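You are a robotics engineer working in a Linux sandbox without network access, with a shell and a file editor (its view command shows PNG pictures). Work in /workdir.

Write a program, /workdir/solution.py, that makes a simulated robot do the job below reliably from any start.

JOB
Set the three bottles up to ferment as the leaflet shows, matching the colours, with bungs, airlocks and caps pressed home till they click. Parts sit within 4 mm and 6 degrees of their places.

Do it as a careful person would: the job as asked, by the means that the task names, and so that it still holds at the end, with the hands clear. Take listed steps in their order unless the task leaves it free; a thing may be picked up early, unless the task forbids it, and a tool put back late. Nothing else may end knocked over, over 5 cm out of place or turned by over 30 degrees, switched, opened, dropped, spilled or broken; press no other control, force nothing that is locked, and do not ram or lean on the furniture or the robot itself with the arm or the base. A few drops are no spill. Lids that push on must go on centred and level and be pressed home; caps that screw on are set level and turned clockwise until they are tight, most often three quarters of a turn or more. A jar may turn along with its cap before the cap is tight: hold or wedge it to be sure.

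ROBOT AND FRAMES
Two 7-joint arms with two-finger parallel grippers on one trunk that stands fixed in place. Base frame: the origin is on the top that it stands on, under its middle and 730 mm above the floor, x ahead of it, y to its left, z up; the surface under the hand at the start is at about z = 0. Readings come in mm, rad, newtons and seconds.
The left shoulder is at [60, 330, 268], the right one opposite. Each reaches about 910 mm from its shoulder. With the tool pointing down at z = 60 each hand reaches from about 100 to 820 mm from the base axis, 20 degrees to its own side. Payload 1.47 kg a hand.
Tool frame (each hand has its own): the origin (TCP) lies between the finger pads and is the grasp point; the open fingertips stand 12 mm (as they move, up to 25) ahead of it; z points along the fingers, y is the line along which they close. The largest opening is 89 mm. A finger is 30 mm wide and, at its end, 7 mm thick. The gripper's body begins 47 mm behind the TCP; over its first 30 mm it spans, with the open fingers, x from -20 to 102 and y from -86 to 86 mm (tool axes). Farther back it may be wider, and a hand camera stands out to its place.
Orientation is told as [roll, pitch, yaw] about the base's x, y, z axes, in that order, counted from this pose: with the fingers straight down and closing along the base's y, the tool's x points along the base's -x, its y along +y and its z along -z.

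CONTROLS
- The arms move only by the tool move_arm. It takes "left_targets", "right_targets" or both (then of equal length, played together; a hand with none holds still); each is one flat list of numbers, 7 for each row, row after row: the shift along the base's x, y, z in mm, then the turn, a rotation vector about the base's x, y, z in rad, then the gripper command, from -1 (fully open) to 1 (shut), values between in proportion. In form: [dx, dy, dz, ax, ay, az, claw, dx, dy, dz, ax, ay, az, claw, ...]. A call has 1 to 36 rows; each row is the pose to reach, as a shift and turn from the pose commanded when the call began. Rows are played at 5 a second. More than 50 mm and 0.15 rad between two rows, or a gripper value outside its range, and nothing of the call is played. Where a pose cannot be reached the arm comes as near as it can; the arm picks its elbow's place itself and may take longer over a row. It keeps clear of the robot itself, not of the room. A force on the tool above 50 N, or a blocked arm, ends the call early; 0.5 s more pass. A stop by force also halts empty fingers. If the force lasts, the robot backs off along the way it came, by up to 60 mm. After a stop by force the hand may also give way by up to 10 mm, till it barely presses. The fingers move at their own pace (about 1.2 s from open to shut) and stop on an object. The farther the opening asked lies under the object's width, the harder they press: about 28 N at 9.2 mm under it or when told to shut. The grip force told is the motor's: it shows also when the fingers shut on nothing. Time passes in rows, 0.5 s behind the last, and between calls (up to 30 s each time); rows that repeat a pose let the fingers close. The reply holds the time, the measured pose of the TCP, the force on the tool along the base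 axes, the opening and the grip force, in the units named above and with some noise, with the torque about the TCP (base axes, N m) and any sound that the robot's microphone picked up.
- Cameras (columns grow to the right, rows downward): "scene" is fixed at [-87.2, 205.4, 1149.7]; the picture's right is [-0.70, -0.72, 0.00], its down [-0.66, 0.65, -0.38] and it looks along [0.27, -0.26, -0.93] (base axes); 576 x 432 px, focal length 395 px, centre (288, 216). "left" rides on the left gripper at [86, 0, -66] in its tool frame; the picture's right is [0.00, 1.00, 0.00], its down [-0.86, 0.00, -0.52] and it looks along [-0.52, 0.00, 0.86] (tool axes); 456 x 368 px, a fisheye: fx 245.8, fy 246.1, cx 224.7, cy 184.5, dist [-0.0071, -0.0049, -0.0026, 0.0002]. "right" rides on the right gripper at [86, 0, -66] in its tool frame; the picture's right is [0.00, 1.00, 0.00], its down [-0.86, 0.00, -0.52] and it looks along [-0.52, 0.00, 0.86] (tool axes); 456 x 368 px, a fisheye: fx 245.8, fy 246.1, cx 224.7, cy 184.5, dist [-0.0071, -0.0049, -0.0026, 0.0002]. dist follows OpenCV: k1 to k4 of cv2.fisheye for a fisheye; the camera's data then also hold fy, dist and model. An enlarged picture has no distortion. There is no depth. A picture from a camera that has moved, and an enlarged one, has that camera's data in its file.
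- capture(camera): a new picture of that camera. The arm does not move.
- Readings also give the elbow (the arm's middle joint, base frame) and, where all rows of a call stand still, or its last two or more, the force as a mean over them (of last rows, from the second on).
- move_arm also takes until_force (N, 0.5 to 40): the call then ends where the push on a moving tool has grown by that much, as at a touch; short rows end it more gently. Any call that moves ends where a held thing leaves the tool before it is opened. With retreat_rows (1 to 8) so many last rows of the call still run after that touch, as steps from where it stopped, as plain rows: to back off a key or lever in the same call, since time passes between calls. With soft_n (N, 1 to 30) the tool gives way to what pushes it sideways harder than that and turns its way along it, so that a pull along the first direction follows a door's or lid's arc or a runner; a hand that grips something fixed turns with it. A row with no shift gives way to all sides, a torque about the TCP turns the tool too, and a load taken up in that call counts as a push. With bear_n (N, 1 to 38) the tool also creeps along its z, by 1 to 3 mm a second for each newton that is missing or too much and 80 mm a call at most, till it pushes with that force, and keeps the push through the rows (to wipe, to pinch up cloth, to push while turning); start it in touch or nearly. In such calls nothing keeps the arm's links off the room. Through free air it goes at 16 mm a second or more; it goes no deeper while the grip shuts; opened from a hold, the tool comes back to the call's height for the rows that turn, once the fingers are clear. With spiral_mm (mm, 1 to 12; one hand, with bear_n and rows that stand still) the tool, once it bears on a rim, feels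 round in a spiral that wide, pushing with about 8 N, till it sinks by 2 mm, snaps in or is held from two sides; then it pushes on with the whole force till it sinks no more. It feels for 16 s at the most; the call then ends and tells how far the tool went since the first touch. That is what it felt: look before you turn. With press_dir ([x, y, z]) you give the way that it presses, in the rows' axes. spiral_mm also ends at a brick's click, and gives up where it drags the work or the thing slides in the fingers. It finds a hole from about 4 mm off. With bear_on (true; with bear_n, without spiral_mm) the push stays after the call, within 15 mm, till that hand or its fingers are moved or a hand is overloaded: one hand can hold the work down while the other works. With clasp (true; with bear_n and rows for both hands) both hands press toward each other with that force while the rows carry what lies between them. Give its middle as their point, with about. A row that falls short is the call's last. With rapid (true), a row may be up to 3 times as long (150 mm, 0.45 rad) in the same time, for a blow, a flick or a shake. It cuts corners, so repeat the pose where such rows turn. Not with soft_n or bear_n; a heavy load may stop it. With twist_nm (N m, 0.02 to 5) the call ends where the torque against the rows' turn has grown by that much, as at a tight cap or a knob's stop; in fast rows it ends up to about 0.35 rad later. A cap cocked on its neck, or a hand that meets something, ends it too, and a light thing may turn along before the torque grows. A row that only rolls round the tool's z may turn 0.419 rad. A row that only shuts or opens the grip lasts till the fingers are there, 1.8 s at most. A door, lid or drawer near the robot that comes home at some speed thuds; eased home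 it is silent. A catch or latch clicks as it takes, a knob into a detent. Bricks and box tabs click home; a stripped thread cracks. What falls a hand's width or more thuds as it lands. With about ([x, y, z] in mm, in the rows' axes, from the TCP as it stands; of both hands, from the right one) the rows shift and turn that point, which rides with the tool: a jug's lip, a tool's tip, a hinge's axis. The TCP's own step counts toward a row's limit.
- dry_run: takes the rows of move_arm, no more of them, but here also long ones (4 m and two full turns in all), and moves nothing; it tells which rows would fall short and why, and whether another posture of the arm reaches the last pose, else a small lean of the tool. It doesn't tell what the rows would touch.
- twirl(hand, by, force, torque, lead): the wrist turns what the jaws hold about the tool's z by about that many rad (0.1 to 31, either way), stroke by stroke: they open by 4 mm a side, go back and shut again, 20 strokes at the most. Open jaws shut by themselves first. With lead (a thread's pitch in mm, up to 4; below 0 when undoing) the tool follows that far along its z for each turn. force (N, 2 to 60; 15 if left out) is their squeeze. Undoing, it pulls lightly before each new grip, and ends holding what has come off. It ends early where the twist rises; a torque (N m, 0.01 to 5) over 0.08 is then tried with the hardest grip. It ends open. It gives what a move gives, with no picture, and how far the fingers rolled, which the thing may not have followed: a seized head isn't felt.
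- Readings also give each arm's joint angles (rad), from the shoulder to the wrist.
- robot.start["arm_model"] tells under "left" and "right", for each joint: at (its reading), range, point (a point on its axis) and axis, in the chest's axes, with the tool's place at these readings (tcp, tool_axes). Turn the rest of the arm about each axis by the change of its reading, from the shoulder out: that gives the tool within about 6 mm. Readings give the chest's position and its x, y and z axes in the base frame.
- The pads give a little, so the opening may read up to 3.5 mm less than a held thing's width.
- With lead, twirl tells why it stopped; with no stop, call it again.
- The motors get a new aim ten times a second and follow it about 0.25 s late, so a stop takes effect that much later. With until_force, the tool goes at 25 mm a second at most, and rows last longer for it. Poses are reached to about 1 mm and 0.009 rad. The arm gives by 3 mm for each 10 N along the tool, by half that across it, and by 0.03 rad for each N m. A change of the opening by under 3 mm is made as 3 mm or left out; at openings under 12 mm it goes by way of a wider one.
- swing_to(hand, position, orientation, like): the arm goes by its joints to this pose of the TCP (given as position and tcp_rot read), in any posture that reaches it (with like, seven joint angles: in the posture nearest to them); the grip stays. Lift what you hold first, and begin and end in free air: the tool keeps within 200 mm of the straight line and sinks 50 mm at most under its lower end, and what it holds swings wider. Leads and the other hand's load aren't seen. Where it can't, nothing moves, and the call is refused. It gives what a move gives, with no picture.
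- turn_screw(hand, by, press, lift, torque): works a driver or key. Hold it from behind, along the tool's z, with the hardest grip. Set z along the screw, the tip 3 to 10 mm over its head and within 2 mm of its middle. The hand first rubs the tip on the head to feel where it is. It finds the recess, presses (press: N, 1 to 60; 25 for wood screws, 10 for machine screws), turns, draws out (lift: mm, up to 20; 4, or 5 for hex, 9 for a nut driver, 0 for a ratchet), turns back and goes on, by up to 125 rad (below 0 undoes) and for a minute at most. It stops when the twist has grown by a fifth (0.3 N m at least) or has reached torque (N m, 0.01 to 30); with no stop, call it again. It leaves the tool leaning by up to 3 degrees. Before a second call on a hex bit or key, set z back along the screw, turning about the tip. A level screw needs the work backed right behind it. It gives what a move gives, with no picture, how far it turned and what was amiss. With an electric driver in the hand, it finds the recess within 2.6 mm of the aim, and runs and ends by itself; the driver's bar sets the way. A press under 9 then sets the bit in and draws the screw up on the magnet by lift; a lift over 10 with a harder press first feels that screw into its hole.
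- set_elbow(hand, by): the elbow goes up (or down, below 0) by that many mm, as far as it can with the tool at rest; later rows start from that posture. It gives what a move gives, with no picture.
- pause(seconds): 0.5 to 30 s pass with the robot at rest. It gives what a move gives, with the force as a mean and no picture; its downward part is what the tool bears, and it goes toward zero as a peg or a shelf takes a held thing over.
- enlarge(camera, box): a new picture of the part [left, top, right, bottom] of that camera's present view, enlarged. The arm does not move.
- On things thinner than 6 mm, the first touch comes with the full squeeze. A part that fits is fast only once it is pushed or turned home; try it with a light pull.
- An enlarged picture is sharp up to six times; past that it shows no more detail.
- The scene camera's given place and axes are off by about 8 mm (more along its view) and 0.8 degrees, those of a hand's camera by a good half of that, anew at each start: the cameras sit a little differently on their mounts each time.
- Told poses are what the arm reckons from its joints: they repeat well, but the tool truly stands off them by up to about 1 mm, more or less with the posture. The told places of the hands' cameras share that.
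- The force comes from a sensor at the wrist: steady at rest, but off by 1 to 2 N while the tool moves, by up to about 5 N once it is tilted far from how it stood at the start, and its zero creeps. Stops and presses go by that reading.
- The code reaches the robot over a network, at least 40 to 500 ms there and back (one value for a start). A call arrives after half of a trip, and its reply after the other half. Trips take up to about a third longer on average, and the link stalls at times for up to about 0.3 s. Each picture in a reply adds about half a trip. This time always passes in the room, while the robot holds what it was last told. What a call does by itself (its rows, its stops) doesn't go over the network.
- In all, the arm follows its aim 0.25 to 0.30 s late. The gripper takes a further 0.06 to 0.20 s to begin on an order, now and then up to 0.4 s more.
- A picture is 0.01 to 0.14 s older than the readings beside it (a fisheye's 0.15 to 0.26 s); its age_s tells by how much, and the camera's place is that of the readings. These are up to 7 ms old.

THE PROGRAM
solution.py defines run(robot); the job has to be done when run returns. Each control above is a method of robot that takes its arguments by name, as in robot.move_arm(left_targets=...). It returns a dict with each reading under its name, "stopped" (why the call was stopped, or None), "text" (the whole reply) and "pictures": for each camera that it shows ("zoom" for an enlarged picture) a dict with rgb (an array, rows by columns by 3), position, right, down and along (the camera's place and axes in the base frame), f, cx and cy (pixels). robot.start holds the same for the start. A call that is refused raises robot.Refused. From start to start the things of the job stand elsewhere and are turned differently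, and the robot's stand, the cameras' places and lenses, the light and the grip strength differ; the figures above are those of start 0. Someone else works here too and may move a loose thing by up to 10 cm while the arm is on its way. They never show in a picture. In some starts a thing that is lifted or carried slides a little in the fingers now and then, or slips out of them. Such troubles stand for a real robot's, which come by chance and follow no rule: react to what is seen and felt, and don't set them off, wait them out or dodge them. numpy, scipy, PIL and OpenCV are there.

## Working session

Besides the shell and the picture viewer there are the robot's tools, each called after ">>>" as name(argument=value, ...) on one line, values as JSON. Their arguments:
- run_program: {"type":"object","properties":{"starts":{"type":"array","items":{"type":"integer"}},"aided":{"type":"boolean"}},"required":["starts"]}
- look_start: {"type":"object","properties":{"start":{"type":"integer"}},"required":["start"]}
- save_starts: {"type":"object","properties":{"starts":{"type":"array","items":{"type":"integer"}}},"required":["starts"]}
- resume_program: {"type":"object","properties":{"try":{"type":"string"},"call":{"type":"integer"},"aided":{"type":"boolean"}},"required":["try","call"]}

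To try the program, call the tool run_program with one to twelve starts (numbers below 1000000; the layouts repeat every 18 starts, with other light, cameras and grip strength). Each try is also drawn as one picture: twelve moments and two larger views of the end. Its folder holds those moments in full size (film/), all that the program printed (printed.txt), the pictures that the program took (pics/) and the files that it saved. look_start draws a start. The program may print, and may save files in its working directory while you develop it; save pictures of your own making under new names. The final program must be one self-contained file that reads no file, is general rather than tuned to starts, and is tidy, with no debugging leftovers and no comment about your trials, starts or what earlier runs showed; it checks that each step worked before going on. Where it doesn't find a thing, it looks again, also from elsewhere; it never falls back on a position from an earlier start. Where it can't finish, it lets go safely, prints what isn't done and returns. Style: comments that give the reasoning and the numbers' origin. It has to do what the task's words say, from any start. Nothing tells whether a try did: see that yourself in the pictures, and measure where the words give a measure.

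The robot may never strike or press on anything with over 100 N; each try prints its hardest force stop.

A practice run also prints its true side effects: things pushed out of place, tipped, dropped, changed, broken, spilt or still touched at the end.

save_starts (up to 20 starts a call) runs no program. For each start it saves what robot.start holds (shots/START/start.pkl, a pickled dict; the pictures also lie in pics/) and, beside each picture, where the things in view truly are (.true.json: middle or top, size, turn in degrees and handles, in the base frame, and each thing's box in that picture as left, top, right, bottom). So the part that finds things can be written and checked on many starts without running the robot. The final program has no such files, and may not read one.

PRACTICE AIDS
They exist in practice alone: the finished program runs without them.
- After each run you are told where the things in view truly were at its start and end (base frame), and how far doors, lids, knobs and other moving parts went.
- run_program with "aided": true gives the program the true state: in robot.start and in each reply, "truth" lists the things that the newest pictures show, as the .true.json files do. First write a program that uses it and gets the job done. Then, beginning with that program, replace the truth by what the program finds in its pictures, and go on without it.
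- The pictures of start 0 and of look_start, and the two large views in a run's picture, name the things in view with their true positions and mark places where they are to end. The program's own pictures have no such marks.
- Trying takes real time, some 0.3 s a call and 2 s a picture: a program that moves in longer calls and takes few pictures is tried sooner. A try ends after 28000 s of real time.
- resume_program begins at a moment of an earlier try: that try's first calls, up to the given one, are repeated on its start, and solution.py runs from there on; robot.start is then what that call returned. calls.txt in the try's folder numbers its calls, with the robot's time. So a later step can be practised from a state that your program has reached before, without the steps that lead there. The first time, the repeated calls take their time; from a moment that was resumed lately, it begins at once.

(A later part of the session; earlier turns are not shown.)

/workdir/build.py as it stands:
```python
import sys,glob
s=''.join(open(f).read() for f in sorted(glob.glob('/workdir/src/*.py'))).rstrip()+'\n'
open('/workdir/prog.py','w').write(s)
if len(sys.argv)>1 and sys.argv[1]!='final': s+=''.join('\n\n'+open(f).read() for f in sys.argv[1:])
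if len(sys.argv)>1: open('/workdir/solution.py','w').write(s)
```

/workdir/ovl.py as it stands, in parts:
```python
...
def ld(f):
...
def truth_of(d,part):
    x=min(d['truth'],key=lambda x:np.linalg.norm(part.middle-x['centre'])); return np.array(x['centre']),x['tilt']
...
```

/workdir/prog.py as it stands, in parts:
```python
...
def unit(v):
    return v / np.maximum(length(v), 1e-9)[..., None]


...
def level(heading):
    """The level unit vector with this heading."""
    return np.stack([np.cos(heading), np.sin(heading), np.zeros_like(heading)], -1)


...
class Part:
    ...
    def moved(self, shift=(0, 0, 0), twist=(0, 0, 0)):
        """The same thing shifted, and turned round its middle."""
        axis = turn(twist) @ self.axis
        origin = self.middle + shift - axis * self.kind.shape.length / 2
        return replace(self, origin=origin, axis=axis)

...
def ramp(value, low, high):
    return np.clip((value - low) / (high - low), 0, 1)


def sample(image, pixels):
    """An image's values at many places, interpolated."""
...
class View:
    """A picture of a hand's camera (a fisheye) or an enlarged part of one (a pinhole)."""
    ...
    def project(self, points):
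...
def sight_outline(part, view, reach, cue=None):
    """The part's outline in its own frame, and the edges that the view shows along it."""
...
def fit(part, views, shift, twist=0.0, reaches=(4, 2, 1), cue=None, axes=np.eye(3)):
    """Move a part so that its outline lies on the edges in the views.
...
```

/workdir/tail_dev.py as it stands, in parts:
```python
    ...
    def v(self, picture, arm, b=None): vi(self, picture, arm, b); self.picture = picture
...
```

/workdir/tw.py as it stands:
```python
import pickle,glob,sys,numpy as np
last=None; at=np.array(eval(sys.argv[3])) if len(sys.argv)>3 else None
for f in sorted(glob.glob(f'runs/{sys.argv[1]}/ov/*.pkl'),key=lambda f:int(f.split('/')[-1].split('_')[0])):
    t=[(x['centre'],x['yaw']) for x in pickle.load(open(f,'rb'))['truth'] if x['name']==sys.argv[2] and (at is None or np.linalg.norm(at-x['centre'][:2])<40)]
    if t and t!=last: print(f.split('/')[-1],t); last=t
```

```bash
cd /workdir; grep -n "survey\|MISHAP\|next_move" runs/024_start312/log.txt | cut -c1-420 | head -50
```

```text
66:[107] == survey 168s plum bottle[425.7 447.   75.6]/0 cider bottle[480.9 324.4  76. ]/0 gooseberry bottle[649.4 275.7  76.2]/0 purple bung[527.2 221.5  14.5]/0 yellow bung[490.3  18.8  14.6]/0 green bung[194.7 272.1  14.9]/0 float[258.9 180.   23. ]/0 float[193.7 -98.4  23.3]/0 float[179.2 110.2  22.9]/0 cap[221.6   5.4   6.7]/0 cap[ 294.2 -156.     7.1]/0 cap[248.  126.6   6.6]/0 thermometer[ 458.4 -350.7   83.4]
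67:[107] == next_move 6s left plum bottle [425.7 447.   75.6] -> 0 [389.8 205.8  93. ] cost 1.8 head/tilt [array([0., 0.]), array([0., 0.])] contact 141 hc 0.0
102:[131] == next_move 0s left cider bottle [480.8 323.4  76. ] -> 1 [389.7 100.1  93. ] cost 1.6 head/tilt [array([15.,  0.]), array([0., 0.])] contact 141 hc 0.0
134:[152] == next_move 0s left gooseberry bottle [649.4 275.7  76.2] -> 2 [390.1  -5.8  93. ] cost 1.7 head/tilt [array([15.,  0.]), array([0., 0.])] contact 141 hc 0.0
165:[172] == next_move 1s left purple bung [526.7 221.6  14.4] -> 0 [389.7 205.8 170. ] cost 2.5 head/tilt [array([15.,  0.]), array([15.,  0.])] contact 22 hc 0.0
204:[199] == next_move 1s left yellow bung [488.5  18.1  14.7] -> 1 [389.9 100.6 170. ] cost 2.9 head/tilt [array([60.,  0.]), array([0., 0.])] contact 22 hc 0.0
244:[228] == next_move 0s right green bung [194.7 272.1  14.9] -> 2 [390.   -4.3 170. ] cost 10.1 head/tilt [array([-30., -30.]), array([-30., -30.])] contact 22 hc 0.0
291:[263] == next_move 49s right airlock [ 154.7 -147.8   16.8] -> 0 [389.9 206.2 201.5] cost 10.1 head/tilt [array([132.,  44.]), array([-45., -45.])] contact 60 hc 0.0
302:[269] MISHAP in fetch the airlock is not where it was
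343:[322] == survey 66s float[260.  180.3  23.5]/0 float[194.3 -96.6  23.6]/0 float[181.2 111.1  23.6]/0 cap[249.5 127.1   7.7]/0 cap[ 293.8 -154.4    7.5]/0 cap[222.7   6.5   7.8]/0 thermometer[ 457.7 -351.2   83.4]/0 airlock[ 464.3 -165.5   15. ]/92 airlock[ 334.6 -173.3   15.8]/90 airlock[   9.1 -328.3   16. ]/90 mounts [array([0.7, 0.8, 5.8, 0. , 0.2, 0.1]), array([ 4.2, -2.4, -3.1, -0.1,  0.2, -0.1])]
344:[322] == next_move 36s right airlock [ 334.6 -173.3   15.8] -> 1 [390.8 101.1 201.5] cost 13.8 head/tilt [array([123.,  30.]), array([-180.,  -60.])] contact 50 hc 1.5
390:[350] == next_move 28s left airlock [ 465.3 -166.4   16. ] -> None [570. 130.  16.] cost 3.4 head/tilt [array([-6., 15.]), array([107.,  15.])] contact 60 hc 0.0
424:[374] == next_move 1s left airlock [570.3 129.7  17.2] -> 0 [389.9 206.2 201.5] cost 8.0 head/tilt [array([-73.,  45.]), array([105., -45.])] contact 60 hc 0.0
466:[402] MISHAP in next_move no way was found to fetch the airlock
502:[450] == survey 57s float[259.8 180.8  23.5]/0 float[194.5 -96.4  23.7]/0 float[181.4 111.1  23.6]/0 cap[ 293.7 -154.6    7.3]/0 cap[249.3 126.9   7.6]/0 cap[222.8   6.4   7.7]/0 thermometer[ 457.7 -351.3   83.3]/0 airlock[   1.1 -324.2   27.4]/107 mounts [array([0.7, 0.8, 5.8, 0. , 0.2, 0.1]), array([ 4.2, -2.4, -3.1, -0.1,  0.2, -0.1])]
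503:[450] MISHAP in next_move no way was found to fetch the airlock
540:[499] == survey 58s float[259.2 180.3  23.5]/0 float[193.  -97.1  23.2]/0 float[180.1 110.6  23.3]/0 cap[ 293.6 -155.     7.2]/0 cap[222.6   7.5   7.3]/0 cap[248.9 127.8   7.4]/0 thermometer[ 458.  -350.2   83.4]/0 airlock[  -1.9 -331.6   16. ]/90 mounts [array([0.7, 0.8, 5.8, 0. , 0.2, 0.1]), array([ 4.2, -2.4, -3.1, -0.1,  0.2, -0.1])]
541:[499] MISHAP in next_move no way was found to fetch the airlock
578:[548] == survey 67s float[259.6 180.7  23.4]/0 float[181.3 110.5  23.5]/0 float[193.9 -96.8  23.4]/0 cap[ 293.9 -154.9    7.3]/0 cap[249.1 127.8   7.2]/0 cap[222.7   7.2   7.3]/0 thermometer[ 458.3 -350.3   83.4]/0 airlock[  13.8 -320.3   32.4]/82 mounts [array([0.7, 0.8, 5.8, 0. , 0.2, 0.1]), array([ 4.2, -2.4, -3.1, -0.1,  0.2, -0.1])]
579:[548] MISHAP in next_move no way was found to fetch the airlock
617:[598] == survey 60s float[194.3 -96.6  23.6]/0 float[260.  180.1  23.6]/0 float[181.4 111.2  23.6]/0 cap[ 293.5 -154.5    7.6]/0 cap[249.5 127.    7.6]/0 cap[222.7   6.5   7.9]/0 thermometer[ 457.6 -351.1   83.4]/0 airlock[  11.8 -337.5   16. ]/90 mounts [array([0.7, 0.8, 5.8, 0. , 0.2, 0.1]), array([ 4.2, -2.4, -3.1, -0.1,  0.2, -0.1])]
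618:[598] MISHAP in next_move no way was found to fetch the airlock
655:[647] == survey 66s float[259.5 180.4  23.4]/0 float[193.  -97.2  23.2]/0 float[180.  110.8  23.3]/0 cap[ 293.6 -155.4    7.2]/0 cap[222.7   7.8   7.3]/0 cap[249.1 128.    7.5]/0 thermometer[ 458.2 -350.    83.4]/0 airlock[  -1.3 -330.1   16. ]/90 mounts [array([0.7, 0.8, 5.8, 0. , 0.2, 0.1]), array([ 4.2, -2.4, -3.1, -0.1,  0.2, -0.1])]
656:[647] MISHAP in next_move no way was found to fetch the airlock
693:[696] == survey 59s float[259.7 180.2  23.5]/0 float[193.6 -96.4  23.5]/0 float[180.2 111.   23.5]/0 cap[ 293.9 -155.1    7.4]/0 cap[248.8 127.8   7.1]/0 cap[222.6   6.8   7.4]/0 thermometer[ 458.3 -350.1   83.4]/0 airlock[   2.1 -326.    16. ]/90 mounts [array([0.7, 0.8, 5.8, 0. , 0.2, 0.1]), array([ 4.2, -2.4, -3.1, -0.1,  0.2, -0.1])]
694:[696] MISHAP in next_move no way was found to fetch the airlock
732:[746] == survey 60s float[259.7 180.2  23.5]/0 float[194.2 -96.7  23.6]/0 float[181.2 111.   23.6]/0 cap[ 293.6 -154.6    7.4]/0 cap[249.2 127.    7.6]/0 cap[222.6   6.4   7.8]/0 thermometer[ 457.6 -351.3   83.4]/0 airlock[   1.1 -329.2   16.2]/90 mounts [array([0.7, 0.8, 5.8, 0. , 0.2, 0.1]), array([ 4.2, -2.4, -3.1, -0.1,  0.2, -0.1])]
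733:[746] MISHAP in next_move no way was found to fetch the airlock
770:[795] == survey 60s float[259.7 180.3  23.4]/0 float[193.1 -97.1  23.3]/0 float[179.7 110.9  23.3]/0 cap[ 293.5 -155.     7.2]/0 cap[222.7   7.6   7.2]/0 cap[248.7 128.    7.4]/0 thermometer[ 458.3 -350.1   83.3]/0 airlock[  -1.6 -330.    16. ]/90 mounts [array([0.7, 0.8, 5.8, 0. , 0.2, 0.1]), array([ 4.2, -2.4, -3.1, -0.1,  0.2, -0.1])]
771:[795] MISHAP in next_move no way was found to fetch the airlock
808:[844] == survey 60s float[259.7 180.5  23.5]/0 float[193.9 -96.5  23.4]/0 float[180.9 110.6  23.5]/0 cap[ 294.  -154.9    7.4]/0 cap[249.1 127.9   7.1]/0 cap[223.    7.    7.4]/0 thermometer[ 755.6 -403.1   71.5]/0 airlock[  12.9 -318.4   35.7]/87 mounts [array([0.7, 0.8, 5.8, 0. , 0.2, 0.1]), array([ 4.2, -2.4, -3.1, -0.1,  0.2, -0.1])]
809:[844] MISHAP in next_move no way was found to fetch the airlock
```

```bash
cd /workdir; export OMP_NUM_THREADS=1; python3 tw.py 024_start312 airlock 2>&1 | cut -c1-200 | head -20; sed -n 291,304p runs/024_start312/log.txt | cut -c1-260; python3 build.py; python3 t2.py 024_start312:322 024_start312:450 024_start309:254 024_start309:501 2>&1 | cut -c1-700
```

```text
115_fetch_bottle_b.pkl [([155.0, -146.0, 16.0], -134.0), ([335.0, -172.0, 16.0], -144.0), ([464.0, -166.0, 16.0], 73.0)]
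332_e_load_airlock_b.pkl [([155.0, -146.0, 16.0], -134.0), ([335.0, -172.0, 107.0], -144.0), ([464.0, -166.0, 16.0], 73.0)]
336_e_load_airlock_b.pkl [([155.0, -146.0, 16.0], -134.0), ([391.0, 101.0, 311.0], -125.0), ([464.0, -166.0, 16.0], 73.0)]
338_e_load_airlock.pkl [([155.0, -146.0, 16.0], -134.0), ([391.0, 99.0, 235.0], -125.0), ([464.0, -166.0, 16.0], 73.0)]
343_placed_airlock.pkl [([155.0, -146.0, 16.0], -134.0), ([391.0, 100.0, 202.0], -125.0), ([464.0, -166.0, 16.0], 73.0)]
361_fetch_airlock_b.pkl [([155.0, -146.0, 16.0], -134.0), ([391.0, 100.0, 201.0], -125.0), ([464.0, -166.0, 16.0], 73.0)]
365_e_load_airlock_b.pkl [([155.0, -146.0, 16.0], -134.0), ([391.0, 100.0, 201.0], -125.0), ([464.0, -164.0, 108.0], 70.0)]
370_e_load_airlock.pkl [([155.0, -146.0, 16.0], -134.0), ([391.0, 100.0, 201.0], -125.0), ([570.0, 131.0, 145.0], -177.0)]
379_fetch_airlock.pkl [([155.0, -146.0, 16.0], -134.0), ([391.0, 100.0, 201.0], -125.0), ([566.0, 128.0, 16.0], -166.0)]
383_e_load_airlock_b.pkl [([155.0, -146.0, 16.0], -134.0), ([391.0, 100.0, 201.0], -125.0), ([566.0, 128.0, 114.0], -165.0)]
386_e_load_airlock_b.pkl [([155.0, -146.0, 16.0], -134.0), ([391.0, 100.0, 201.0], -125.0), ([390.0, 205.0, 293.0], 86.0)]
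388_e_seat_bung.pkl [([155.0, -146.0, 16.0], -134.0), ([391.0, 100.0, 201.0], -125.0), ([389.0, 204.0, 234.0], 87.0)]
395_placed_airlock.pkl [([155.0, -146.0, 16.0], -134.0), ([391.0, 100.0, 201.0], -125.0), ([390.0, 205.0, 202.0], 87.0)]
[263] == next_move 49s right airlock [ 154.7 -147.8   16.8] -> 0 [389.9 206.2 201.5] cost 10.1 head/tilt [array([132.,  44.]), array([-45., -45.])] contact 60 hc 0.0
[264] R move [0. 0. 0.] rot 0.0 uf=None t=437.1 at [393.7  -1.9 251.6] w=41.0 g=0.0 F=[-0.3, -0.1, 0.1]  
[265] R swing to [ 177.  -173.   126.3] t=441.9 at [ 177.2 -173.2  126.2] w=41.0 g=0.1 F=[0.0, 0.1, 0.5]  
[266] R move [0. 0. 0.] rot 0.0 uf=None t=442.9 at [ 177.1 -173.2  126.1] w=41.0 g=0.1 F=[-0.1, 0.0, 0.5]  
[267]   FIT review float sup 0.96 d=[ 0.3  1.9 -0.1] dang=0.0 o=[194.  -96.6  -0.3] tilt=0.0 | vs airlock float [-0.  -0.6 -0.8] tilt 0
[267]   FIT review cap sup 0.98 d=[ 1.3  2.6 -0.1] dang=0.0 o=[222.9   8.   -0.9] tilt=0.0 | vs dust cap [ 0.9  1.  -1.4] tilt 0
[267]   FIT review airlock sup 0.47 d=[-0.5 -0.5 -0. ] dang=0.0 o=[ 128.6 -119.5   16. ] tilt=90.0 | vs airlock [-0.9 -2.3 -0. ] tilt 91
[267]   FIT review airlock sup 0.48 d=[-0.4 -0.5 -1.5] dang=0.4 o=[ 128.8 -119.4   15. ] tilt=89.7 | vs airlock [-0.7 -2.3 -0.7] tilt 91
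[268] R move [ -0.4  -0.7 -56.3] rot 0.7 uf=None t=445.1 at [ 176.7 -173.9   69.8] w=41.0 g=0.1 F=[-0.1, -0.1, 0.6]  
[269]   FIT fetch airlock sup 0.44 d=[ 0.2  0.1 -0. ] dang=0.0 o=[ 128.8 -119.4   16. ] tilt=90.0 | vs airlock [-0.6 -2.2 -0. ] tilt 91
[269]   FIT fetch airlock sup 0.44 d=[ 0.4 -0.2 -0.8] dang=1.6 o=[ 129.1 -119.7   14.1] tilt=88.4 | vs airlock [-0.4 -2.5 -0.8] tilt 91
[269] MISHAP in fetch the airlock is not where it was
[270] L move [0. 0. 0.] rot 0.0 uf=None t=447.9 at [249.9 659.  449.8] w=88.6 g=0.1 F=[0.4, -0.1, 0.3]  
[271] R move [ 0.   0.  56.3] rot 0.0 uf=None t=449.7 at [ 176.4 -174.2  126.4] w=41.0 g=0.0 F=[-0.3, 0.0, 0.4]  
024_start312:322 10/10 15s [LOST airlock 0.81/0.49] [WRONG airlock 0.60/0.53 [-146. -182.    0.] at [   9. -328.   16.] tilt 90/91] (ghost air 0.54/0.30)
024_start312:450 8/8 11s [LOST airlock 0.81/0.50] [WRONG airlock 0.61/0.56 [-154. -178.   11.] at [   1. -324.   27.] tilt 107/91]
024_start309:254 13/13 27s [WRONG purple bung 0.87/0.53 [-0.  5.  0.] at [263. 254.  15.] tilt 0/0] yel 0.88/0.53 (ghost yel 0.34/0.22) [WRONG green bung 0.87/0.41 [3. 4. 1.] at [209. 524.  15.] tilt 0/72] flo 0.80/0.53 [WRONG float 0.73/0.53 [ 2.  4. -1.] at [163. 253.  23.] tilt 0/0] [LOST airlock 0.79/0.39] [WRONG airlock 0.54/0.61 [-440.  -80.    0.] at [   0. -335.   16.] tilt 90/90]
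024_start309:501 8/8 13s flo 0.81/0.54 [WRONG float 0.74/0.53 [ 2.  4. -1.] at [163. 253.  23.] tilt 0/0] (ghost air 0.76/0.49) [WRONG airlock 0.61/0.73 [-180. -408.   17.] at [   5. -318.   33.] tilt 79/91]
```

```bash
cd /workdir; ls runs/024_start312/ov | grep -E "^(267|269)"; cat show.sh; cat mont.py | head -20; ls runs/024_start312/pics | head -5; ls runs/024_start312/pics | wc -l
```

```text
267_review_airlock.jpg
267_review_airlock.pkl
267_review_airlock_b.jpg
267_review_airlock_b.pkl
269_fetch_airlock.jpg
269_fetch_airlock.pkl
269_fetch_airlock_b.jpg
269_fetch_airlock_b.pkl
#!/bin/bash
awk -F'[][]' -v a=$2 -v b=$3 '$2>=a && $2<=b' /workdir/runs/$1/log.txt | sed 's/STOP stopped in row \([0-9]*\) ([a-z]* hand): the force on the tool changed by as much as was asked; the commanded pose now l[a-z]* */TOUCH\1 /; s/ uf=None//; s/ rot 0.0//; s/ t=[0-9.]*//; s/  */ /g' | grep -v "move \[0. 0. 0.\].*g=0\.[0-9] " | cut -c1-${4:-190}
import sys, cv2, numpy as np, glob, os
def mont(files,out,cols=3,size=456):
    ims=[]
    for f in files:
        im=cv2.imread(f) if isinstance(f,str) else f
        s=size/max(im.shape[:2]); im=cv2.resize(im,None,fx=s,fy=s,interpolation=cv2.INTER_AREA if s<1 else cv2.INTER_CUBIC)
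        c=np.zeros((size,size,3),np.uint8); c[:im.shape[0],:im.shape[1]]=im[:size,:size]
        if isinstance(f,str): cv2.putText(c,os.path.basename(f)[:-4],(3,14),0,0.5,(0,255,255),1)
        ims.append(c)
    while len(ims)%cols: ims.append(np.zeros_like(ims[0]))
    cv2.imwrite(out,np.vstack([np.hstack(ims[i:i+cols]) for i in range(0,len(ims),cols)]))
if __name__=='__main__':
    mont(sys.argv[4:],sys.argv[1],int(sys.argv[2]),int(sys.argv[3]))
000_left.json
000_left.png
000_right.json
000_right.png
000_scene.json
480
```

View /workdir/runs/024_start312/ov/269_fetch_airlock.jpg

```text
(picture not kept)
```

```bash
cd /workdir; export OMP_NUM_THREADS=1; cat stl.py | cut -c1-250; cat ovl.py | cut -c1-250; cat t17.py | cut -c1-250; grep -n "== survey" runs/024_start309/log.txt | sed 's/.*mounts/mounts/' | head -1;  grep -n "== survey" runs/024_start309/log.txt | head -1 | cut -c1-900
```

```text
import pickle
from ovl import *
def state(run,n):
    D=pickle.load(open(f'/workdir/runs/{run}/st/{n:03d}.pkl','rb')); S=pickle.load(open(f'/workdir/runs/{run}/st/start.pkl','rb'))
    class R: start=S; Refused=Exception
    s=Job(R); s.link.readings.update(D['readings']); un=lambda t:Part(KINDS[t[0]],*t[1:])
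    for a,d in zip(s.arms,D['arms']): a.__dict__.update(d)
    b=Bench([un(t) for t in D['rings']],[a.chain.foot for a in s.arms]); b.socket=un(D['socket']); b.pegs=D['pegs']; b.rack,*b.leaflet=[Box(*x) for x in D['boxes']]
    s.scene=Scene(s.arms,b); s.scene.loose=[un(t) for t in D['loose']]; s.scene.stacks=[[un(t) for t in st] for st in D['stacks']]
    return s
def put(arm,q):
    p,A=(a[0] for a in arm.chain.forward(q[None])[:2]); r=arm.link.readings
    r[arm.name+'_joint angles']=q; r[arm.name+'_position']=p; r[arm.name+'_tcp_rot']=Rotation.from_matrix(A@REST_AXES).as_euler('xyz'); arm.position,arm.axes=p,A
def worst(arm,q,balls,obs,n=3):
    r=[clearance(arm_balls(arm.chain,np.atleast_2d(q),balls),[o]).min() for o in obs]
    return [(round(r[i],1),type(obs[i]).__name__,obs[i].centre.round()) for i in np.argsort(r)[:n]]
import pickle, glob, sys, os
from prog import *
from mont import mont
np.set_printoptions(suppress=True,precision=2,linewidth=200)
KINDS={k.name:k for k in BOTTLES+BUNGS+RINGS+[AIRLOCK,FLOAT,CAP,THERMOMETER,SOCKET]}
def ld(f):
    d=pickle.load(open(f,'rb')); vs=[]
    for p,depth,mount,grey in d['views']:
        class A: pass
        A.mount=mount; A.grey=grey
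        v=View(p,A); v.depth=depth; vs.append(v)
    d['views']=vs; k=KINDS[d['part'][0]]
    d['part']=Part(k,d['part'][1],d['part'][2]); d['out']=Part(k,*d['out'])
    return d
def truth_of(d,part):
    x=min(d['truth'],key=lambda x:np.linalg.norm(part.middle-x['centre'])); return np.array(x['centre']),x['tilt']
def draw(v,parts,label=''):
    im=v.rgb[...,::-1].copy()
    for p,c in zip(parts,[(0,0,255),(255,0,0),(0,160,0)]):
        A=axes_round(p.axis); P,_=p.kind.shape.outline((v.eye-p.origin)@A,1.5); U=v.project(p.origin+P@A.T)
        for u in U: cv2.circle(im,(int(u[0]+.5),int(u[1]+.5)),0,c,-1)
    cv2.putText(im,label,(3,14),0,0.5,(0,255,255),1)
    return im
from ovl import *
import collections
runs=sys.argv[2:]; R=collections.defaultdict(list)
for f in sorted(sum((glob.glob(f'runs/{r}/ov/*{sys.argv[1]}*.pkl') for r in runs),[])):
    d=ld(f); out,s=fit(d['part'],d['views'],*d['a'],**d['k'])
    e=np.linalg.norm(out.middle-truth_of(d,out)[0]) if d['truth'] else -1
    key=os.path.basename(f)[:-4].split('_',1)[1].removesuffix('_b'); call=f.split('/')[1][9:]+':'+os.path.basename(f).split('_')[0]
    R[key].append((call,s,e))
for k,v in sorted(R.items()):
    best={}
    for c,s,e in v:
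        if c not in best or s>best[c][0]: best[c]=(s,e)
    o=sorted((s,e,c) for c,(s,e) in best.items())
    print(k,len(o),'median %.2f'%np.median([x[0] for x in o]),' '.join(f"{c}={s:.2f}/{e:.0f}" for s,e,c in o[:7]))
mounts [array([-2.8,  0.9, -5.6,  0.5, -0. ,  0.3]), array([ 0.2, -3.2,  2.2, -0.4,  0. , -0. ])]
67:[108] == survey 166s plum bottle[500.4 465.7  75.8]/0 cider bottle[265.7 340.2  75.8]/0 gooseberry bottle[167.5 467.5  75.2]/0 purple bung[262.6 251.   14.7]/0 yellow bung[147.3 151.4  14.3]/0 green bung[270.9 579.9  15.1]/0 float[160.  251.7  23.3]/0 float[178.4 -28.1  23.4]/0 float[479.9  82.3  23.3]/0 cap[234.5 -57.5   7.3]/0 cap[474.6 -81.7   7.3]/0 cap[ 116.5 -199.7    7.6]/0 thermometer[ 382.4 -266.1   83.5]/0 airlock[ 476.6 -140.4   16.2]/90 airlock[ 440.5 -253.2   16.5]/90 airlock[183.   91.   15.6]/90 mounts [array([-2.8,  0.9, -5.6,  0.5, -0. ,  0.3]), array([ 0.2, -3.2,  2.2, -0.4,  0. , -0. ])]
```

```bash
cd /workdir; grep "FIT" runs/024_start309/log.txt | cut -c1-190 | head -60
```

```text
[114]   FIT review plum bottle sup 0.68 d=[-3.2  1.   0.1] dang=0.0 o=[497.1 466.7   0.8] tilt=0.0 | vs plum wine bottle [0.1 0.7 0.8] tilt 0
[116]   FIT fetch plum bottle sup 0.92 d=[-0.2 -0.5 -0.1] dang=0.0 o=[496.9 466.2   0.8] tilt=0.0 | vs plum wine bottle [-0.1  0.2  0.8] tilt 0
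[116]   FIT fetch plum bottle sup 0.79 d=[0.1 0.2 0. ] dang=0.0 o=[497.  466.4   0.8] tilt=0.0 | vs plum wine bottle [0.  0.4 0.8] tilt 0
[120]   FIT measure_load plum bottle sup 0.92 d=[ 0.5  0.2 -0.1] dang=0.4 o=[496.7 466.1  64.5] tilt=0.4 | vs plum wine bottle [0.2 0.3 0.5] tilt 0
[120]   FIT measure_load plum bottle sup 0.89 d=[0.8 0.2 0.1] dang=0.6 o=[496.7 466.1  64.8] tilt=0.6 | vs plum wine bottle [0.5 0.3 0.8] tilt 0
[123]   FIT measure_load plum bottle sup 0.89 d=[ 0.1  0.1 -0. ] dang=0.1 o=[390.  305.3  98.3] tilt=0.5 | vs plum wine bottle [0.6 0.5 0.3] tilt 0
[123]   FIT measure_load plum bottle sup 0.89 d=[0.2 0.1 0. ] dang=0.2 o=[390.  305.3  98.3] tilt=0.6 | vs plum wine bottle [0.7 0.5 0.3] tilt 0
[123]   FIT measure_seat purple ring sup 0.66 d=[ 0.1  0.2 -0.1] dang=0.0 o=[390.4 305.5  18.9] tilt=0.0 | vs cider bottle [125.4 -33.5 -43.6] tilt 0
[125]   FIT measure_load plum bottle sup 0.95 d=[-0.1  0.  -0.2] dang=0.1 o=[390.9 305.1  55.1] tilt=0.5 | vs plum wine bottle [0.6 0.3 1.1] tilt 0
[125]   FIT measure_load plum bottle sup 0.94 d=[-0.2  0.  -0.3] dang=0.1 o=[390.9 305.1  55. ] tilt=0.5 | vs plum wine bottle [0.5 0.3 1. ] tilt 0
[125]   FIT measure_seat purple ring sup 0.65 d=[ 0.1 -0.1 -0.3] dang=0.0 o=[390.5 305.4  18.7] tilt=0.0 | vs plum wine bottle [ -0.5   0.4 -97.8] tilt 0
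[130]   FIT check_placed plum bottle sup 0.76 d=[0.4 0.8 0.3] dang=0.0 o=[390.9 306.2  18.3] tilt=0.0 | vs plum wine bottle [0.9 0.2 0.3] tilt 0
[134]   FIT review cider bottle sup 0.82 d=[ 0.2 -1.2  0. ] dang=0.0 o=[265.9 339.    0.9] tilt=0.0 | vs cider bottle [ 0.9 -0.   0.9] tilt 0
[134]   FIT review purple bung sup 0.84 d=[-0.  -1.5 -0.1] dang=0.0 o=[262.6 249.5  -0.4] tilt=0.0 | vs purple bung [-0.4  0.5 -0.4] tilt 0
[134]   FIT review yellow bung sup 0.96 d=[-0.4 -1.3 -0.1] dang=0.0 o=[147.  150.1  -0.7] tilt=0.0 | vs yellow bung [-3.   0.1 -0.7] tilt 0
[134]   FIT review float sup 0.97 d=[ 0.1 -1.2 -0.1] dang=0.0 o=[160.  250.5  -0.2] tilt=0.0 | vs airlock float [-1.   1.5 -0.7] tilt 0
[136]   FIT fetch cider bottle sup 0.94 d=[-0.5  0.1 -0.1] dang=0.0 o=[265.4 339.1   0.8] tilt=0.0 | vs cider bottle [0.4 0.1 0.8] tilt 0
[136]   FIT fetch cider bottle sup 0.87 d=[ 0.3 -0.1 -0. ] dang=0.0 o=[265.7 339.    0.8] tilt=0.0 | vs cider bottle [0.7 0.  0.8] tilt 0
[140]   FIT measure_load cider bottle sup 0.81 d=[ 0.6  0.5 -0.3] dang=0.3 o=[266.1 339.3  63.7] tilt=0.3 | vs cider bottle [0.4 0.3 0.7] tilt 0
[140]   FIT measure_load cider bottle sup 0.81 d=[ 0.8  0.5 -0.2] dang=0.4 o=[266.1 339.4  63.8] tilt=0.4 | vs cider bottle [0.6 0.3 0.8] tilt 0
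[145]   FIT measure_load cider bottle sup 0.88 d=[ 0.1 -0.4  0.2] dang=0.2 o=[389.6 201.4  97.7] tilt=0.4 | vs cider bottle [-0.1  0.   0.7] tilt 0
[145]   FIT measure_load cider bottle sup 0.87 d=[ 0.2 -0.4  0.3] dang=0.1 o=[389.7 201.4  97.8] tilt=0.4 | vs cider bottle [-0.   0.   0.8] tilt 0
[145]   FIT measure_seat yellow ring sup 0.93 d=[ 1.  -0.6 -0.1] dang=0.0 o=[390.4 200.   18.9] tilt=0.0 | vs plum wine bottle [   0.4 -106.   -61.6] tilt 0
[147]   FIT measure_load cider bottle sup 0.85 d=[-0.1  0.3  0.1] dang=0.0 o=[391.  200.8  55.4] tilt=0.2 | vs cider bottle [0.2 0.5 0.4] tilt 1
[147]   FIT measure_load cider bottle sup 0.82 d=[ 0.2  0.3 -0.7] dang=0.4 o=[390.8 200.8  54.5] tilt=0.5 | vs cider bottle [ 0.4  0.5 -0.5] tilt 1
[147]   FIT measure_seat yellow ring sup 0.94 d=[-0.   0.2 -0.1] dang=0.0 o=[390.4 200.2  18.9] tilt=0.0 | vs cider bottle [ -0.6   0.2 -98.6] tilt 1
[153]   FIT check_placed cider bottle sup 0.70 d=[ 0.9 -0.2  0.1] dang=0.0 o=[391.3 200.   18.1] tilt=0.0 | vs cider bottle [0.3 1.  0.1] tilt 0
[158]   FIT review gooseberry bottle sup 0.52 d=[ 0.4 -2.4 -0.1] dang=0.0 o=[167.9 465.1   0.1] tilt=0.0 | vs gooseberry wine bottle [-0.1  0.1  0.1] tilt 0
[158]   FIT review float sup 0.98 d=[-1.8 -2.  -0. ] dang=0.0 o=[158.2 248.5  -0.3] tilt=0.0 | vs airlock float [-2.8 -0.5 -0.8] tilt 0
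[160]   FIT fetch gooseberry bottle sup 0.77 d=[-0.2  0.1 -0.1] dang=0.0 o=[167.7 465.2   0.1] tilt=0.0 | vs gooseberry wine bottle [-0.3  0.2  0.1] tilt 0
[160]   FIT fetch gooseberry bottle sup 0.64 d=[ 0.1 -0.1 -0.1] dang=0.0 o=[167.8 465.2  -0.1] tilt=0.0 | vs gooseberry wine bottle [-0.2  0.2 -0.1] tilt 0
[164]   FIT measure_load gooseberry bottle sup 0.72 d=[-0.3 -0.2  0.1] dang=0.2 o=[167.2 464.7  63.3] tilt=0.3 | vs gooseberry wine bottle [-0.5 -0.   0.3] tilt 0
[164]   FIT measure_load gooseberry bottle sup 0.71 d=[-0.4 -0.3 -0.1] dang=0.2 o=[167.2 464.6  63.1] tilt=0.3 | vs gooseberry wine bottle [-0.6 -0.1  0.1] tilt 0
[170]   FIT measure_load gooseberry bottle sup 0.84 d=[ 0.9  0.3 -0. ] dang=0.5 o=[390.4  95.9  98.5] tilt=0.2 | vs gooseberry wine bottle [0.3 0.2 0.5] tilt 0
[170]   FIT measure_load gooseberry bottle sup 0.82 d=[1.5 0.2 0.6] dang=0.2 o=[390.5  95.8  99.1] tilt=0.4 | vs gooseberry wine bottle [0.9 0.1 1.1] tilt 0
[170]   FIT measure_seat green ring sup 0.62 d=[ 0.8 -0.9 -0.1] dang=0.0 o=[390.4  95.2  18.9] tilt=0.0 | vs airlock float [-89.6  14.2   7.4] tilt 0
[172]   FIT measure_load gooseberry bottle sup 0.88 d=[ 0.1 -0.   0.3] dang=0.1 o=[390.4  95.2  54.9] tilt=0.2 | vs gooseberry wine bottle [ 0.4  0.5 -0.1] tilt 0
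[172]   FIT measure_load gooseberry bottle sup 0.87 d=[ 0.4 -0.1  0.7] dang=0.3 o=[390.4  95.2  55.4] tilt=0.3 | vs gooseberry wine bottle [0.7 0.5 0.4] tilt 0
[172]   FIT measure_seat green ring sup 0.61 d=[ 0.1  0.1 -0. ] dang=0.0 o=[390.6  95.3  19. ] tilt=0.0 | vs airlock float [-89.4  14.3   7.5] tilt 0
[177]   FIT check_placed gooseberry bottle sup 0.68 d=[-2.6  1.  -7. ] dang=0.0 o=[388.   96.3  11. ] tilt=0.0 | vs gooseberry wine bottle [-3.   1.3 -7. ] tilt 0
[180]   FIT check_placed gooseberry bottle sup 0.75 d=[ 0.7 -0.1  0.3] dang=0.0 o=[391.3  95.2  18.3] tilt=0.0 | vs gooseberry wine bottle [0.3 0.2 0.3] tilt 0
[185]   FIT review green bung sup 1.00 d=[-2.3 -2.5 -0. ] dang=0.0 o=[268.6 577.3   0. ] tilt=0.0 | vs green bung [0.6 0.3 0. ] tilt 0
[187]   FIT fetch green bung sup 0.99 d=[-0.3  0.3 -0.1] dang=0.0 o=[268.4 577.7  -0. ] tilt=0.0 | vs green bung [ 0.4  0.7 -0. ] tilt 0
[187]   FIT fetch green bung sup 0.98 d=[ 0.1 -0.1 -0.1] dang=0.0 o=[268.5 577.5  -0.1] tilt=0.0 | vs green bung [ 0.5  0.5 -0.1] tilt 0
[191]   FIT measure_load green bung sup 0.62 d=[-0.3 -0.6  0.1] dang=0.0 o=[268.2 576.9  81. ] tilt=0.1 | vs green bung [ 0.2 -0.1 -0. ] tilt 0
[191]   FIT measure_load green bung sup 0.70 d=[-1.2 -0.2 -0.9] dang=1.4 o=[266.9 577.2  80. ] tilt=1.4 | vs green bung [-0.8  0.2 -1. ] tilt 0
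[199]   FIT check_placed green bung sup 0.16 d=[ 2.4 -2.3 -2.2] dang=0.0 o=[392.9  93.  152.8] tilt=0.0 | vs gooseberry wine bottle [ 1.9 -2.  74.8] tilt 0
[202]   FIT check_placed green bung sup 0.18 d=[ 0.8 -0.5 -1.3] dang=0.0 o=[391.4  94.9 153.7] tilt=0.0 | vs gooseberry wine bottle [ 0.4 -0.1 75.7] tilt 0
[205]   FIT check_placed green bung sup 0.14 d=[ 1.9 -0.8 -2. ] dang=2.3 o=[391.9  94.7 153. ] tilt=2.3 | vs gooseberry wine bottle [ 1.5 -0.5 75. ] tilt 0
[208]   FIT check_placed green bung sup 0.19 d=[ 2.4 -2.9 -5. ] dang=14.2 o=[389.7  94.1 150.5] tilt=14.2 | vs gooseberry wine bottle [ 2.  -2.6 72. ] tilt 0
[260]   FIT check_placed gooseberry bottle sup 0.60 d=[ 0.2 -0.4 -0.9] dang=0.0 o=[390.8  94.9  17.1] tilt=0.0 | vs gooseberry wine bottle [-0.2 -0.1 -0.9] tilt 0
[268]   FIT review purple bung sup 1.00 d=[ 1.  -2.2 -0. ] dang=0.0 o=[264.  251.6   0. ] tilt=0.0 | vs purple bung [1.  2.6 0. ] tilt 0
[268]   FIT review yellow bung sup 0.93 d=[-0.4 -0.  -0.1] dang=0.0 o=[149.5 151.2  -0. ] tilt=0.0 | vs yellow bung [-0.5  1.2 -0. ] tilt 0
[268]   FIT review float sup 0.98 d=[-0.  -0.3 -0.1] dang=0.0 o=[178.9 -28.1  -0.3] tilt=0.0 | vs airlock float [-0.1  0.9 -0.8] tilt 0
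[268]   FIT review float sup 0.91 d=[-2.4 -2.2 -0.1] dang=0.0 o=[160.6 251.1  -0.2] tilt=0.0 | vs airlock float [-0.4  2.1 -0.7] tilt 0
[268]   FIT review cap sup 0.94 d=[ 0.3 -0.2 -0. ] dang=0.0 o=[234.9 -57.7  -0.3] tilt=0.0 | vs dust cap [-0.1  1.3 -0.8] tilt 0
[270]   FIT fetch yellow bung sup 1.00 d=[ 0.1 -1.  -0. ] dang=0.0 o=[149.5 150.2  -0.1] tilt=0.0 | vs yellow bung [-0.5  0.2 -0.1] tilt 0
[270]   FIT fetch yellow bung sup 0.77 d=[-0.   0.9 -0. ] dang=0.0 o=[149.5 151.   -0.1] tilt=0.0 | vs yellow bung [-0.5  1.  -0.1] tilt 0
[274]   FIT measure_load yellow bung sup 0.72 d=[ 0.1 -0.2 -0.2] dang=0.0 o=[150.  151.1  85.5] tilt=0.1 | vs yellow bung [-0.1  0.1 -0.5] tilt 0
[274]   FIT measure_load yellow bung sup 0.88 d=[ 1.3 -0.1 -1.8] dang=1.0 o=[151.  151.3  83.9] tilt=0.9 | vs yellow bung [ 1.2  0.2 -2.1] tilt 0
```

```bash
cd /workdir; export OMP_NUM_THREADS=1; cat > t21.py <<'EOF'
# airlock edge-cue variants on saved close views
from ovl import *
import prog
def variant(cap):
    def edges(self, points, normals, cue, reach):
        pixels = self.project(points)
        tangents = unit(np.cross(normals, points - self.eye))
        along = unit(self.project(points + 0.1 * tangents) - pixels)
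        across = along[:, ::-1] * [1, -1]
        scale = np.sum((self.project(points + 0.1 * normals) - pixels) * across, 1) * 10
        across, scale = across * np.sign(scale)[:, None], np.maximum(np.abs(scale), 1e-3)
        half = int(np.ceil(reach * np.median(scale))) + 4
        offsets = np.arange(-half, half + 1)
        line = pixels[:, None] + across[:, None] * offsets[:, None]
        colours = sum(sample(self.image, line + along[:, None] * a) for a in (-1.5, 0, 1.5)) / 3
        light = colours.min(2)
        if cap and cap>1: light=np.minimum(light, cap*np.median(light[:,-4:]))
        strength = np.maximum(light[:, 2:-4] - light[:, 4:-2], 0)
        if cap and cap<0:  # weight by how near the outside is to the ground's level
            ground=np.median(light[:,-4:]); strength=strength*ramp(light[:,6:]/ground,1-2*cap,1-cap*0.7)
        offsets = offsets[3:-3]
        best = np.argmax(strength * np.exp(-(offsets / half) ** 2), 1).clip(1, len(offsets) - 2)
        left, peak, right = (strength[np.arange(len(points)), best + k] for k in (-1, 0, 1))
        fine = np.clip((left - right) / np.minimum(2 * (left - 2 * peak + right), -1e-9), -0.5, 0.5)
        return pixels + across * (offsets[best] + fine)[:, None], across / scale[:, None], ramp(peak, 0, 0.08)
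    return edges
files=sorted(glob.glob('runs/02*/ov/*_fetch_airlock.pkl'))
D=[]
for f in files:
    d=ld(f)
    if not d['truth']: continue
    c,tilt=truth_of(d,d['out'])
    if np.linalg.norm(c-d['out'].middle)<7 and 80<tilt<100: D.append((f[9:-18],d,c))
print(len(D))
for cap in [float(a) for a in sys.argv[1:]]:
    View.edges=variant(cap); rng=np.random.default_rng(0); R=[]
    for name,d,c in D:
        for k in range(4):
            p=d['out'].moved((c-d['out'].middle)*[1,1,0]+level(np.array(k*np.pi/2+rng.uniform(0,1.5)))*3.5)
            o,s=fit(p,d['views'][-1:],(5,5,0.3),(0,0,0.2),(4,2,1)); R.append((s,np.linalg.norm((o.middle-c)[:2]),name))
    S,E=np.array([r[:2] for r in R]).T
    print(cap,'sup',np.percentile(S,[0,5,25,50]),'err',np.percentile(E,[50,75,95,100]),' '.join(f"{n}:{s:.2f}/{e:.1f}" for s,e,n in sorted(R)[:5]))
EOF
python3 t21.py 0 1.2 1.3 1.45 -0.15 -0.1 2>&1 | cut -c1-400
```

```text
48
0.0 sup [0.35 0.57 0.9  0.97] err [0.97 1.32 2.33 3.56] start215/ov/392:0.35/3.2 start312/ov/269:0.41/3.6 start312/ov/269:0.44/2.3 start312/ov/269:0.45/3.4 start312/ov/269:0.46/3.3
1.2 sup [0.27 0.45 0.59 0.75] err [0.9  1.29 2.12 2.75] start314/ov/114:0.27/0.9 start314/ov/114:0.31/0.9 start314/ov/114:0.38/1.4 start314/ov/114:0.39/1.4 start215/ov/539:0.44/2.5
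1.3 sup [0.29 0.48 0.64 0.88] err [0.95 1.36 2.31 2.74] start314/ov/114:0.29/1.0 start314/ov/114:0.32/1.0 start314/ov/114:0.39/2.2 start314/ov/114:0.39/2.2 start312/ov/269:0.44/2.6
1.45 sup [0.34 0.52 0.73 0.95] err [0.98 1.36 2.2  3.35] start314/ov/114:0.34/1.0 start314/ov/114:0.38/2.1 start314/ov/114:0.40/2.2 start314/ov/114:0.43/2.2 start312/ov/269:0.44/2.3
-0.15 sup [0.44 0.51 0.76 0.91] err [1.   1.33 2.13 2.56] start312/ov/269:0.44/2.6 start312/ov/269:0.45/2.3 start312/ov/269:0.45/1.9 start312/ov/269:0.45/2.3 start202/ov/324:0.47/2.3
-0.1 sup [0.44 0.49 0.7  0.82] err [1.01 1.31 2.25 2.54] start312/ov/269:0.44/2.3 start312/ov/269:0.44/2.3 start312/ov/269:0.45/2.5 start312/ov/269:0.45/1.9 start202/ov/324:0.46/2.4
```

```bash
cd /workdir; export OMP_NUM_THREADS=1; cat > t22.py <<'EOF'
from ovl import *
ims=[]
for f in sys.argv[1:]:
    d=ld(f); v=d['views'][-1]; p=d['out']; print(p.axis,[x for x in d['truth'] if np.linalg.norm(x['centre']-p.middle)<8][0].items().__repr__()[:300])
    im=cv2.resize(v.rgb[...,::-1],None,fx=2,fy=2,interpolation=cv2.INTER_CUBIC)
    P,px,ac,w=sight_outline(p,v,4)
    for u in v.project(P): cv2.circle(im,(int(u[0]*2+1),int(u[1]*2+1)),1,(255,0,0),-1)
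    for u,x in zip(px,w): cv2.circle(im,(int(u[0]*2+1),int(u[1]*2+1)),1,(0,0,255) if x>0.5 else (0,255,255),-1)
    ims.append(im)
cv2.imwrite('v.png',np.hstack(ims))
EOF
python3 t22.py runs/024_start312/ov/269_fetch_airlock.pkl
```

```text
[ 0.66 -0.75  0.  ] dict_items([('name', 'airlock'), ('centre', [155.0, -146.0, 16.0]), ('size', [32.0, 32.0, 77.0]), ('yaw', -134.0), ('tilt', 91), ('foot_top_z', [-5.0, 37.0])])
```

View /workdir/v.png

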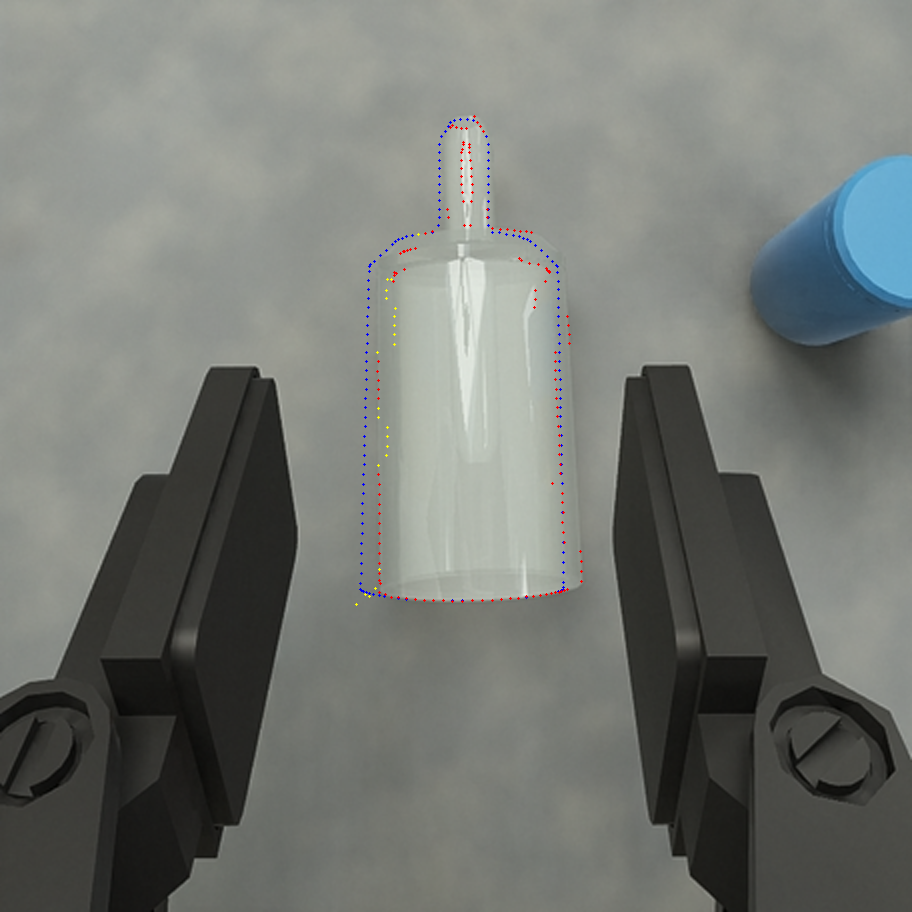

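```bash
cd /workdir; export OMP_NUM_THREADS=1; python3 - <<'EOF'
s=open('t21.py').read()
a=s.index("        if cap and cap>1"); b=s.index("        left, peak, right")
s=s[:a]+'''        strength = np.maximum(light[:, 2:-4] - light[:, 4:-2], 0)
        offsets = offsets[3:-3]
        sat,bias=cap
        if sat:
            crest=strength>=cv2.dilate(strength,np.ones((1,3),np.uint8))
            sc=np.minimum(strength,sat)*crest*np.exp(-(offsets / half-bias) ** 2)
        else: sc=strength*np.exp(-(offsets / half) ** 2)
        best = np.argmax(sc, 1).clip(1, len(offsets) - 2)
'''+s[b:]
s=s.replace("[float(a) for a in sys.argv[1:]]","[eval(a) for a in sys.argv[1:]]")
open('t21.py','w').write(s)
EOF
python3 t21.py 0,0 0.03,0 0.05,0 0.08,0 0.03,0.3 0.05,0.3 0.08,0.3 0.03,0.6 0.05,0.6 0.08,0.6 0.05,1 2>&1 | cut -c1-300
```

```text
48
(0, 0) sup [0.35 0.57 0.9  0.97] err [0.97 1.32 2.33 3.56] start215/ov/392:0.35/3.2 start312/ov/269:0.41/3.6 start312/ov/269:0.44/2.3 start312/ov/269:0.45/3.4 start312/ov/269:0.46/3.3
(0.03, 0) sup [0.27 0.35 0.44 0.54] err [2.34 3.23 4.   4.43] start306/ov/475:0.27/3.9 start312/ov/269:0.29/2.2 start0/ov/361:0.29/3.5 start312/ov/269:0.30/2.2 start300/ov/777:0.32/3.7
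(0.05, 0) sup [0.27 0.37 0.46 0.59] err [1.96 3.05 3.95 4.4 ] start312/ov/269:0.27/2.2 start306/ov/475:0.27/3.8 start301/ov/421:0.35/1.9 start0/ov/361:0.35/3.5 start215/ov/413:0.35/4.2
(0.08, 0) sup [0.35 0.41 0.53 0.65] err [1.54 2.37 3.73 4.4 ] start200/ov/393:0.35/3.7 start306/ov/440:0.36/3.3 start200/ov/419:0.36/1.9 start215/ov/392:0.37/3.1 start314/ov/358:0.37/2.6
(0.03, 0.3) sup [0.41 0.51 0.8  0.94] err [0.96 1.29 1.64 3.5 ] start215/ov/392:0.41/1.6 start215/ov/273:0.43/1.1 start215/ov/413:0.44/1.1 start309/ov/432:0.45/2.0 start200/ov/419:0.47/0.6
(0.05, 0.3) sup [0.37 0.52 0.85 0.96] err [0.97 1.32 1.69 3.7 ] start312/ov/328:0.37/2.8 start312/ov/269:0.37/1.4 start312/ov/269:0.41/2.8 start300/ov/777:0.42/1.5 start309/ov/432:0.43/0.9
(0.08, 0.3) sup [0.42 0.61 0.89 0.97] err [0.97 1.3  2.13 3.75] start312/ov/269:0.42/3.6 start301/ov/580:0.44/3.4 start312/ov/328:0.46/3.5 start300/ov/659:0.46/2.5 start205/ov/668:0.51/2.2
(0.03, 0.6) sup [0.59 0.69 0.87 0.93] err [0.97 1.27 1.61 2.39] start202/ov/324:0.59/1.9 start205/ov/668:0.60/1.4 start205/ov/668:0.61/1.4 start205/ov/668:0.61/0.8 start205/ov/668:0.61/0.7
(0.05, 0.6) sup [0.6  0.71 0.91 0.95] err [0.97 1.29 1.61 2.39] start205/ov/668:0.60/1.5 start205/ov/668:0.61/1.4 start202/ov/324:0.62/1.9 start205/ov/668:0.62/0.7 start205/ov/668:0.62/0.8
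(0.08, 0.6) sup [0.46 0.72 0.92 0.96] err [0.98 1.3  1.66 2.38] start312/ov/269:0.46/2.4 start205/ov/668:0.55/1.6 start205/ov/668:0.55/1.6 start205/ov/668:0.60/2.0 start205/ov/668:0.60/1.8
(0.05, 1) sup [0.55 0.68 0.87 0.93] err [0.99 1.29 1.63 2.97] start202/ov/324:0.55/2.3 start301/ov/395:0.56/3.0 start205/ov/668:0.60/1.4 start205/ov/668:0.60/1.4 start205/ov/668:0.61/0.7
```

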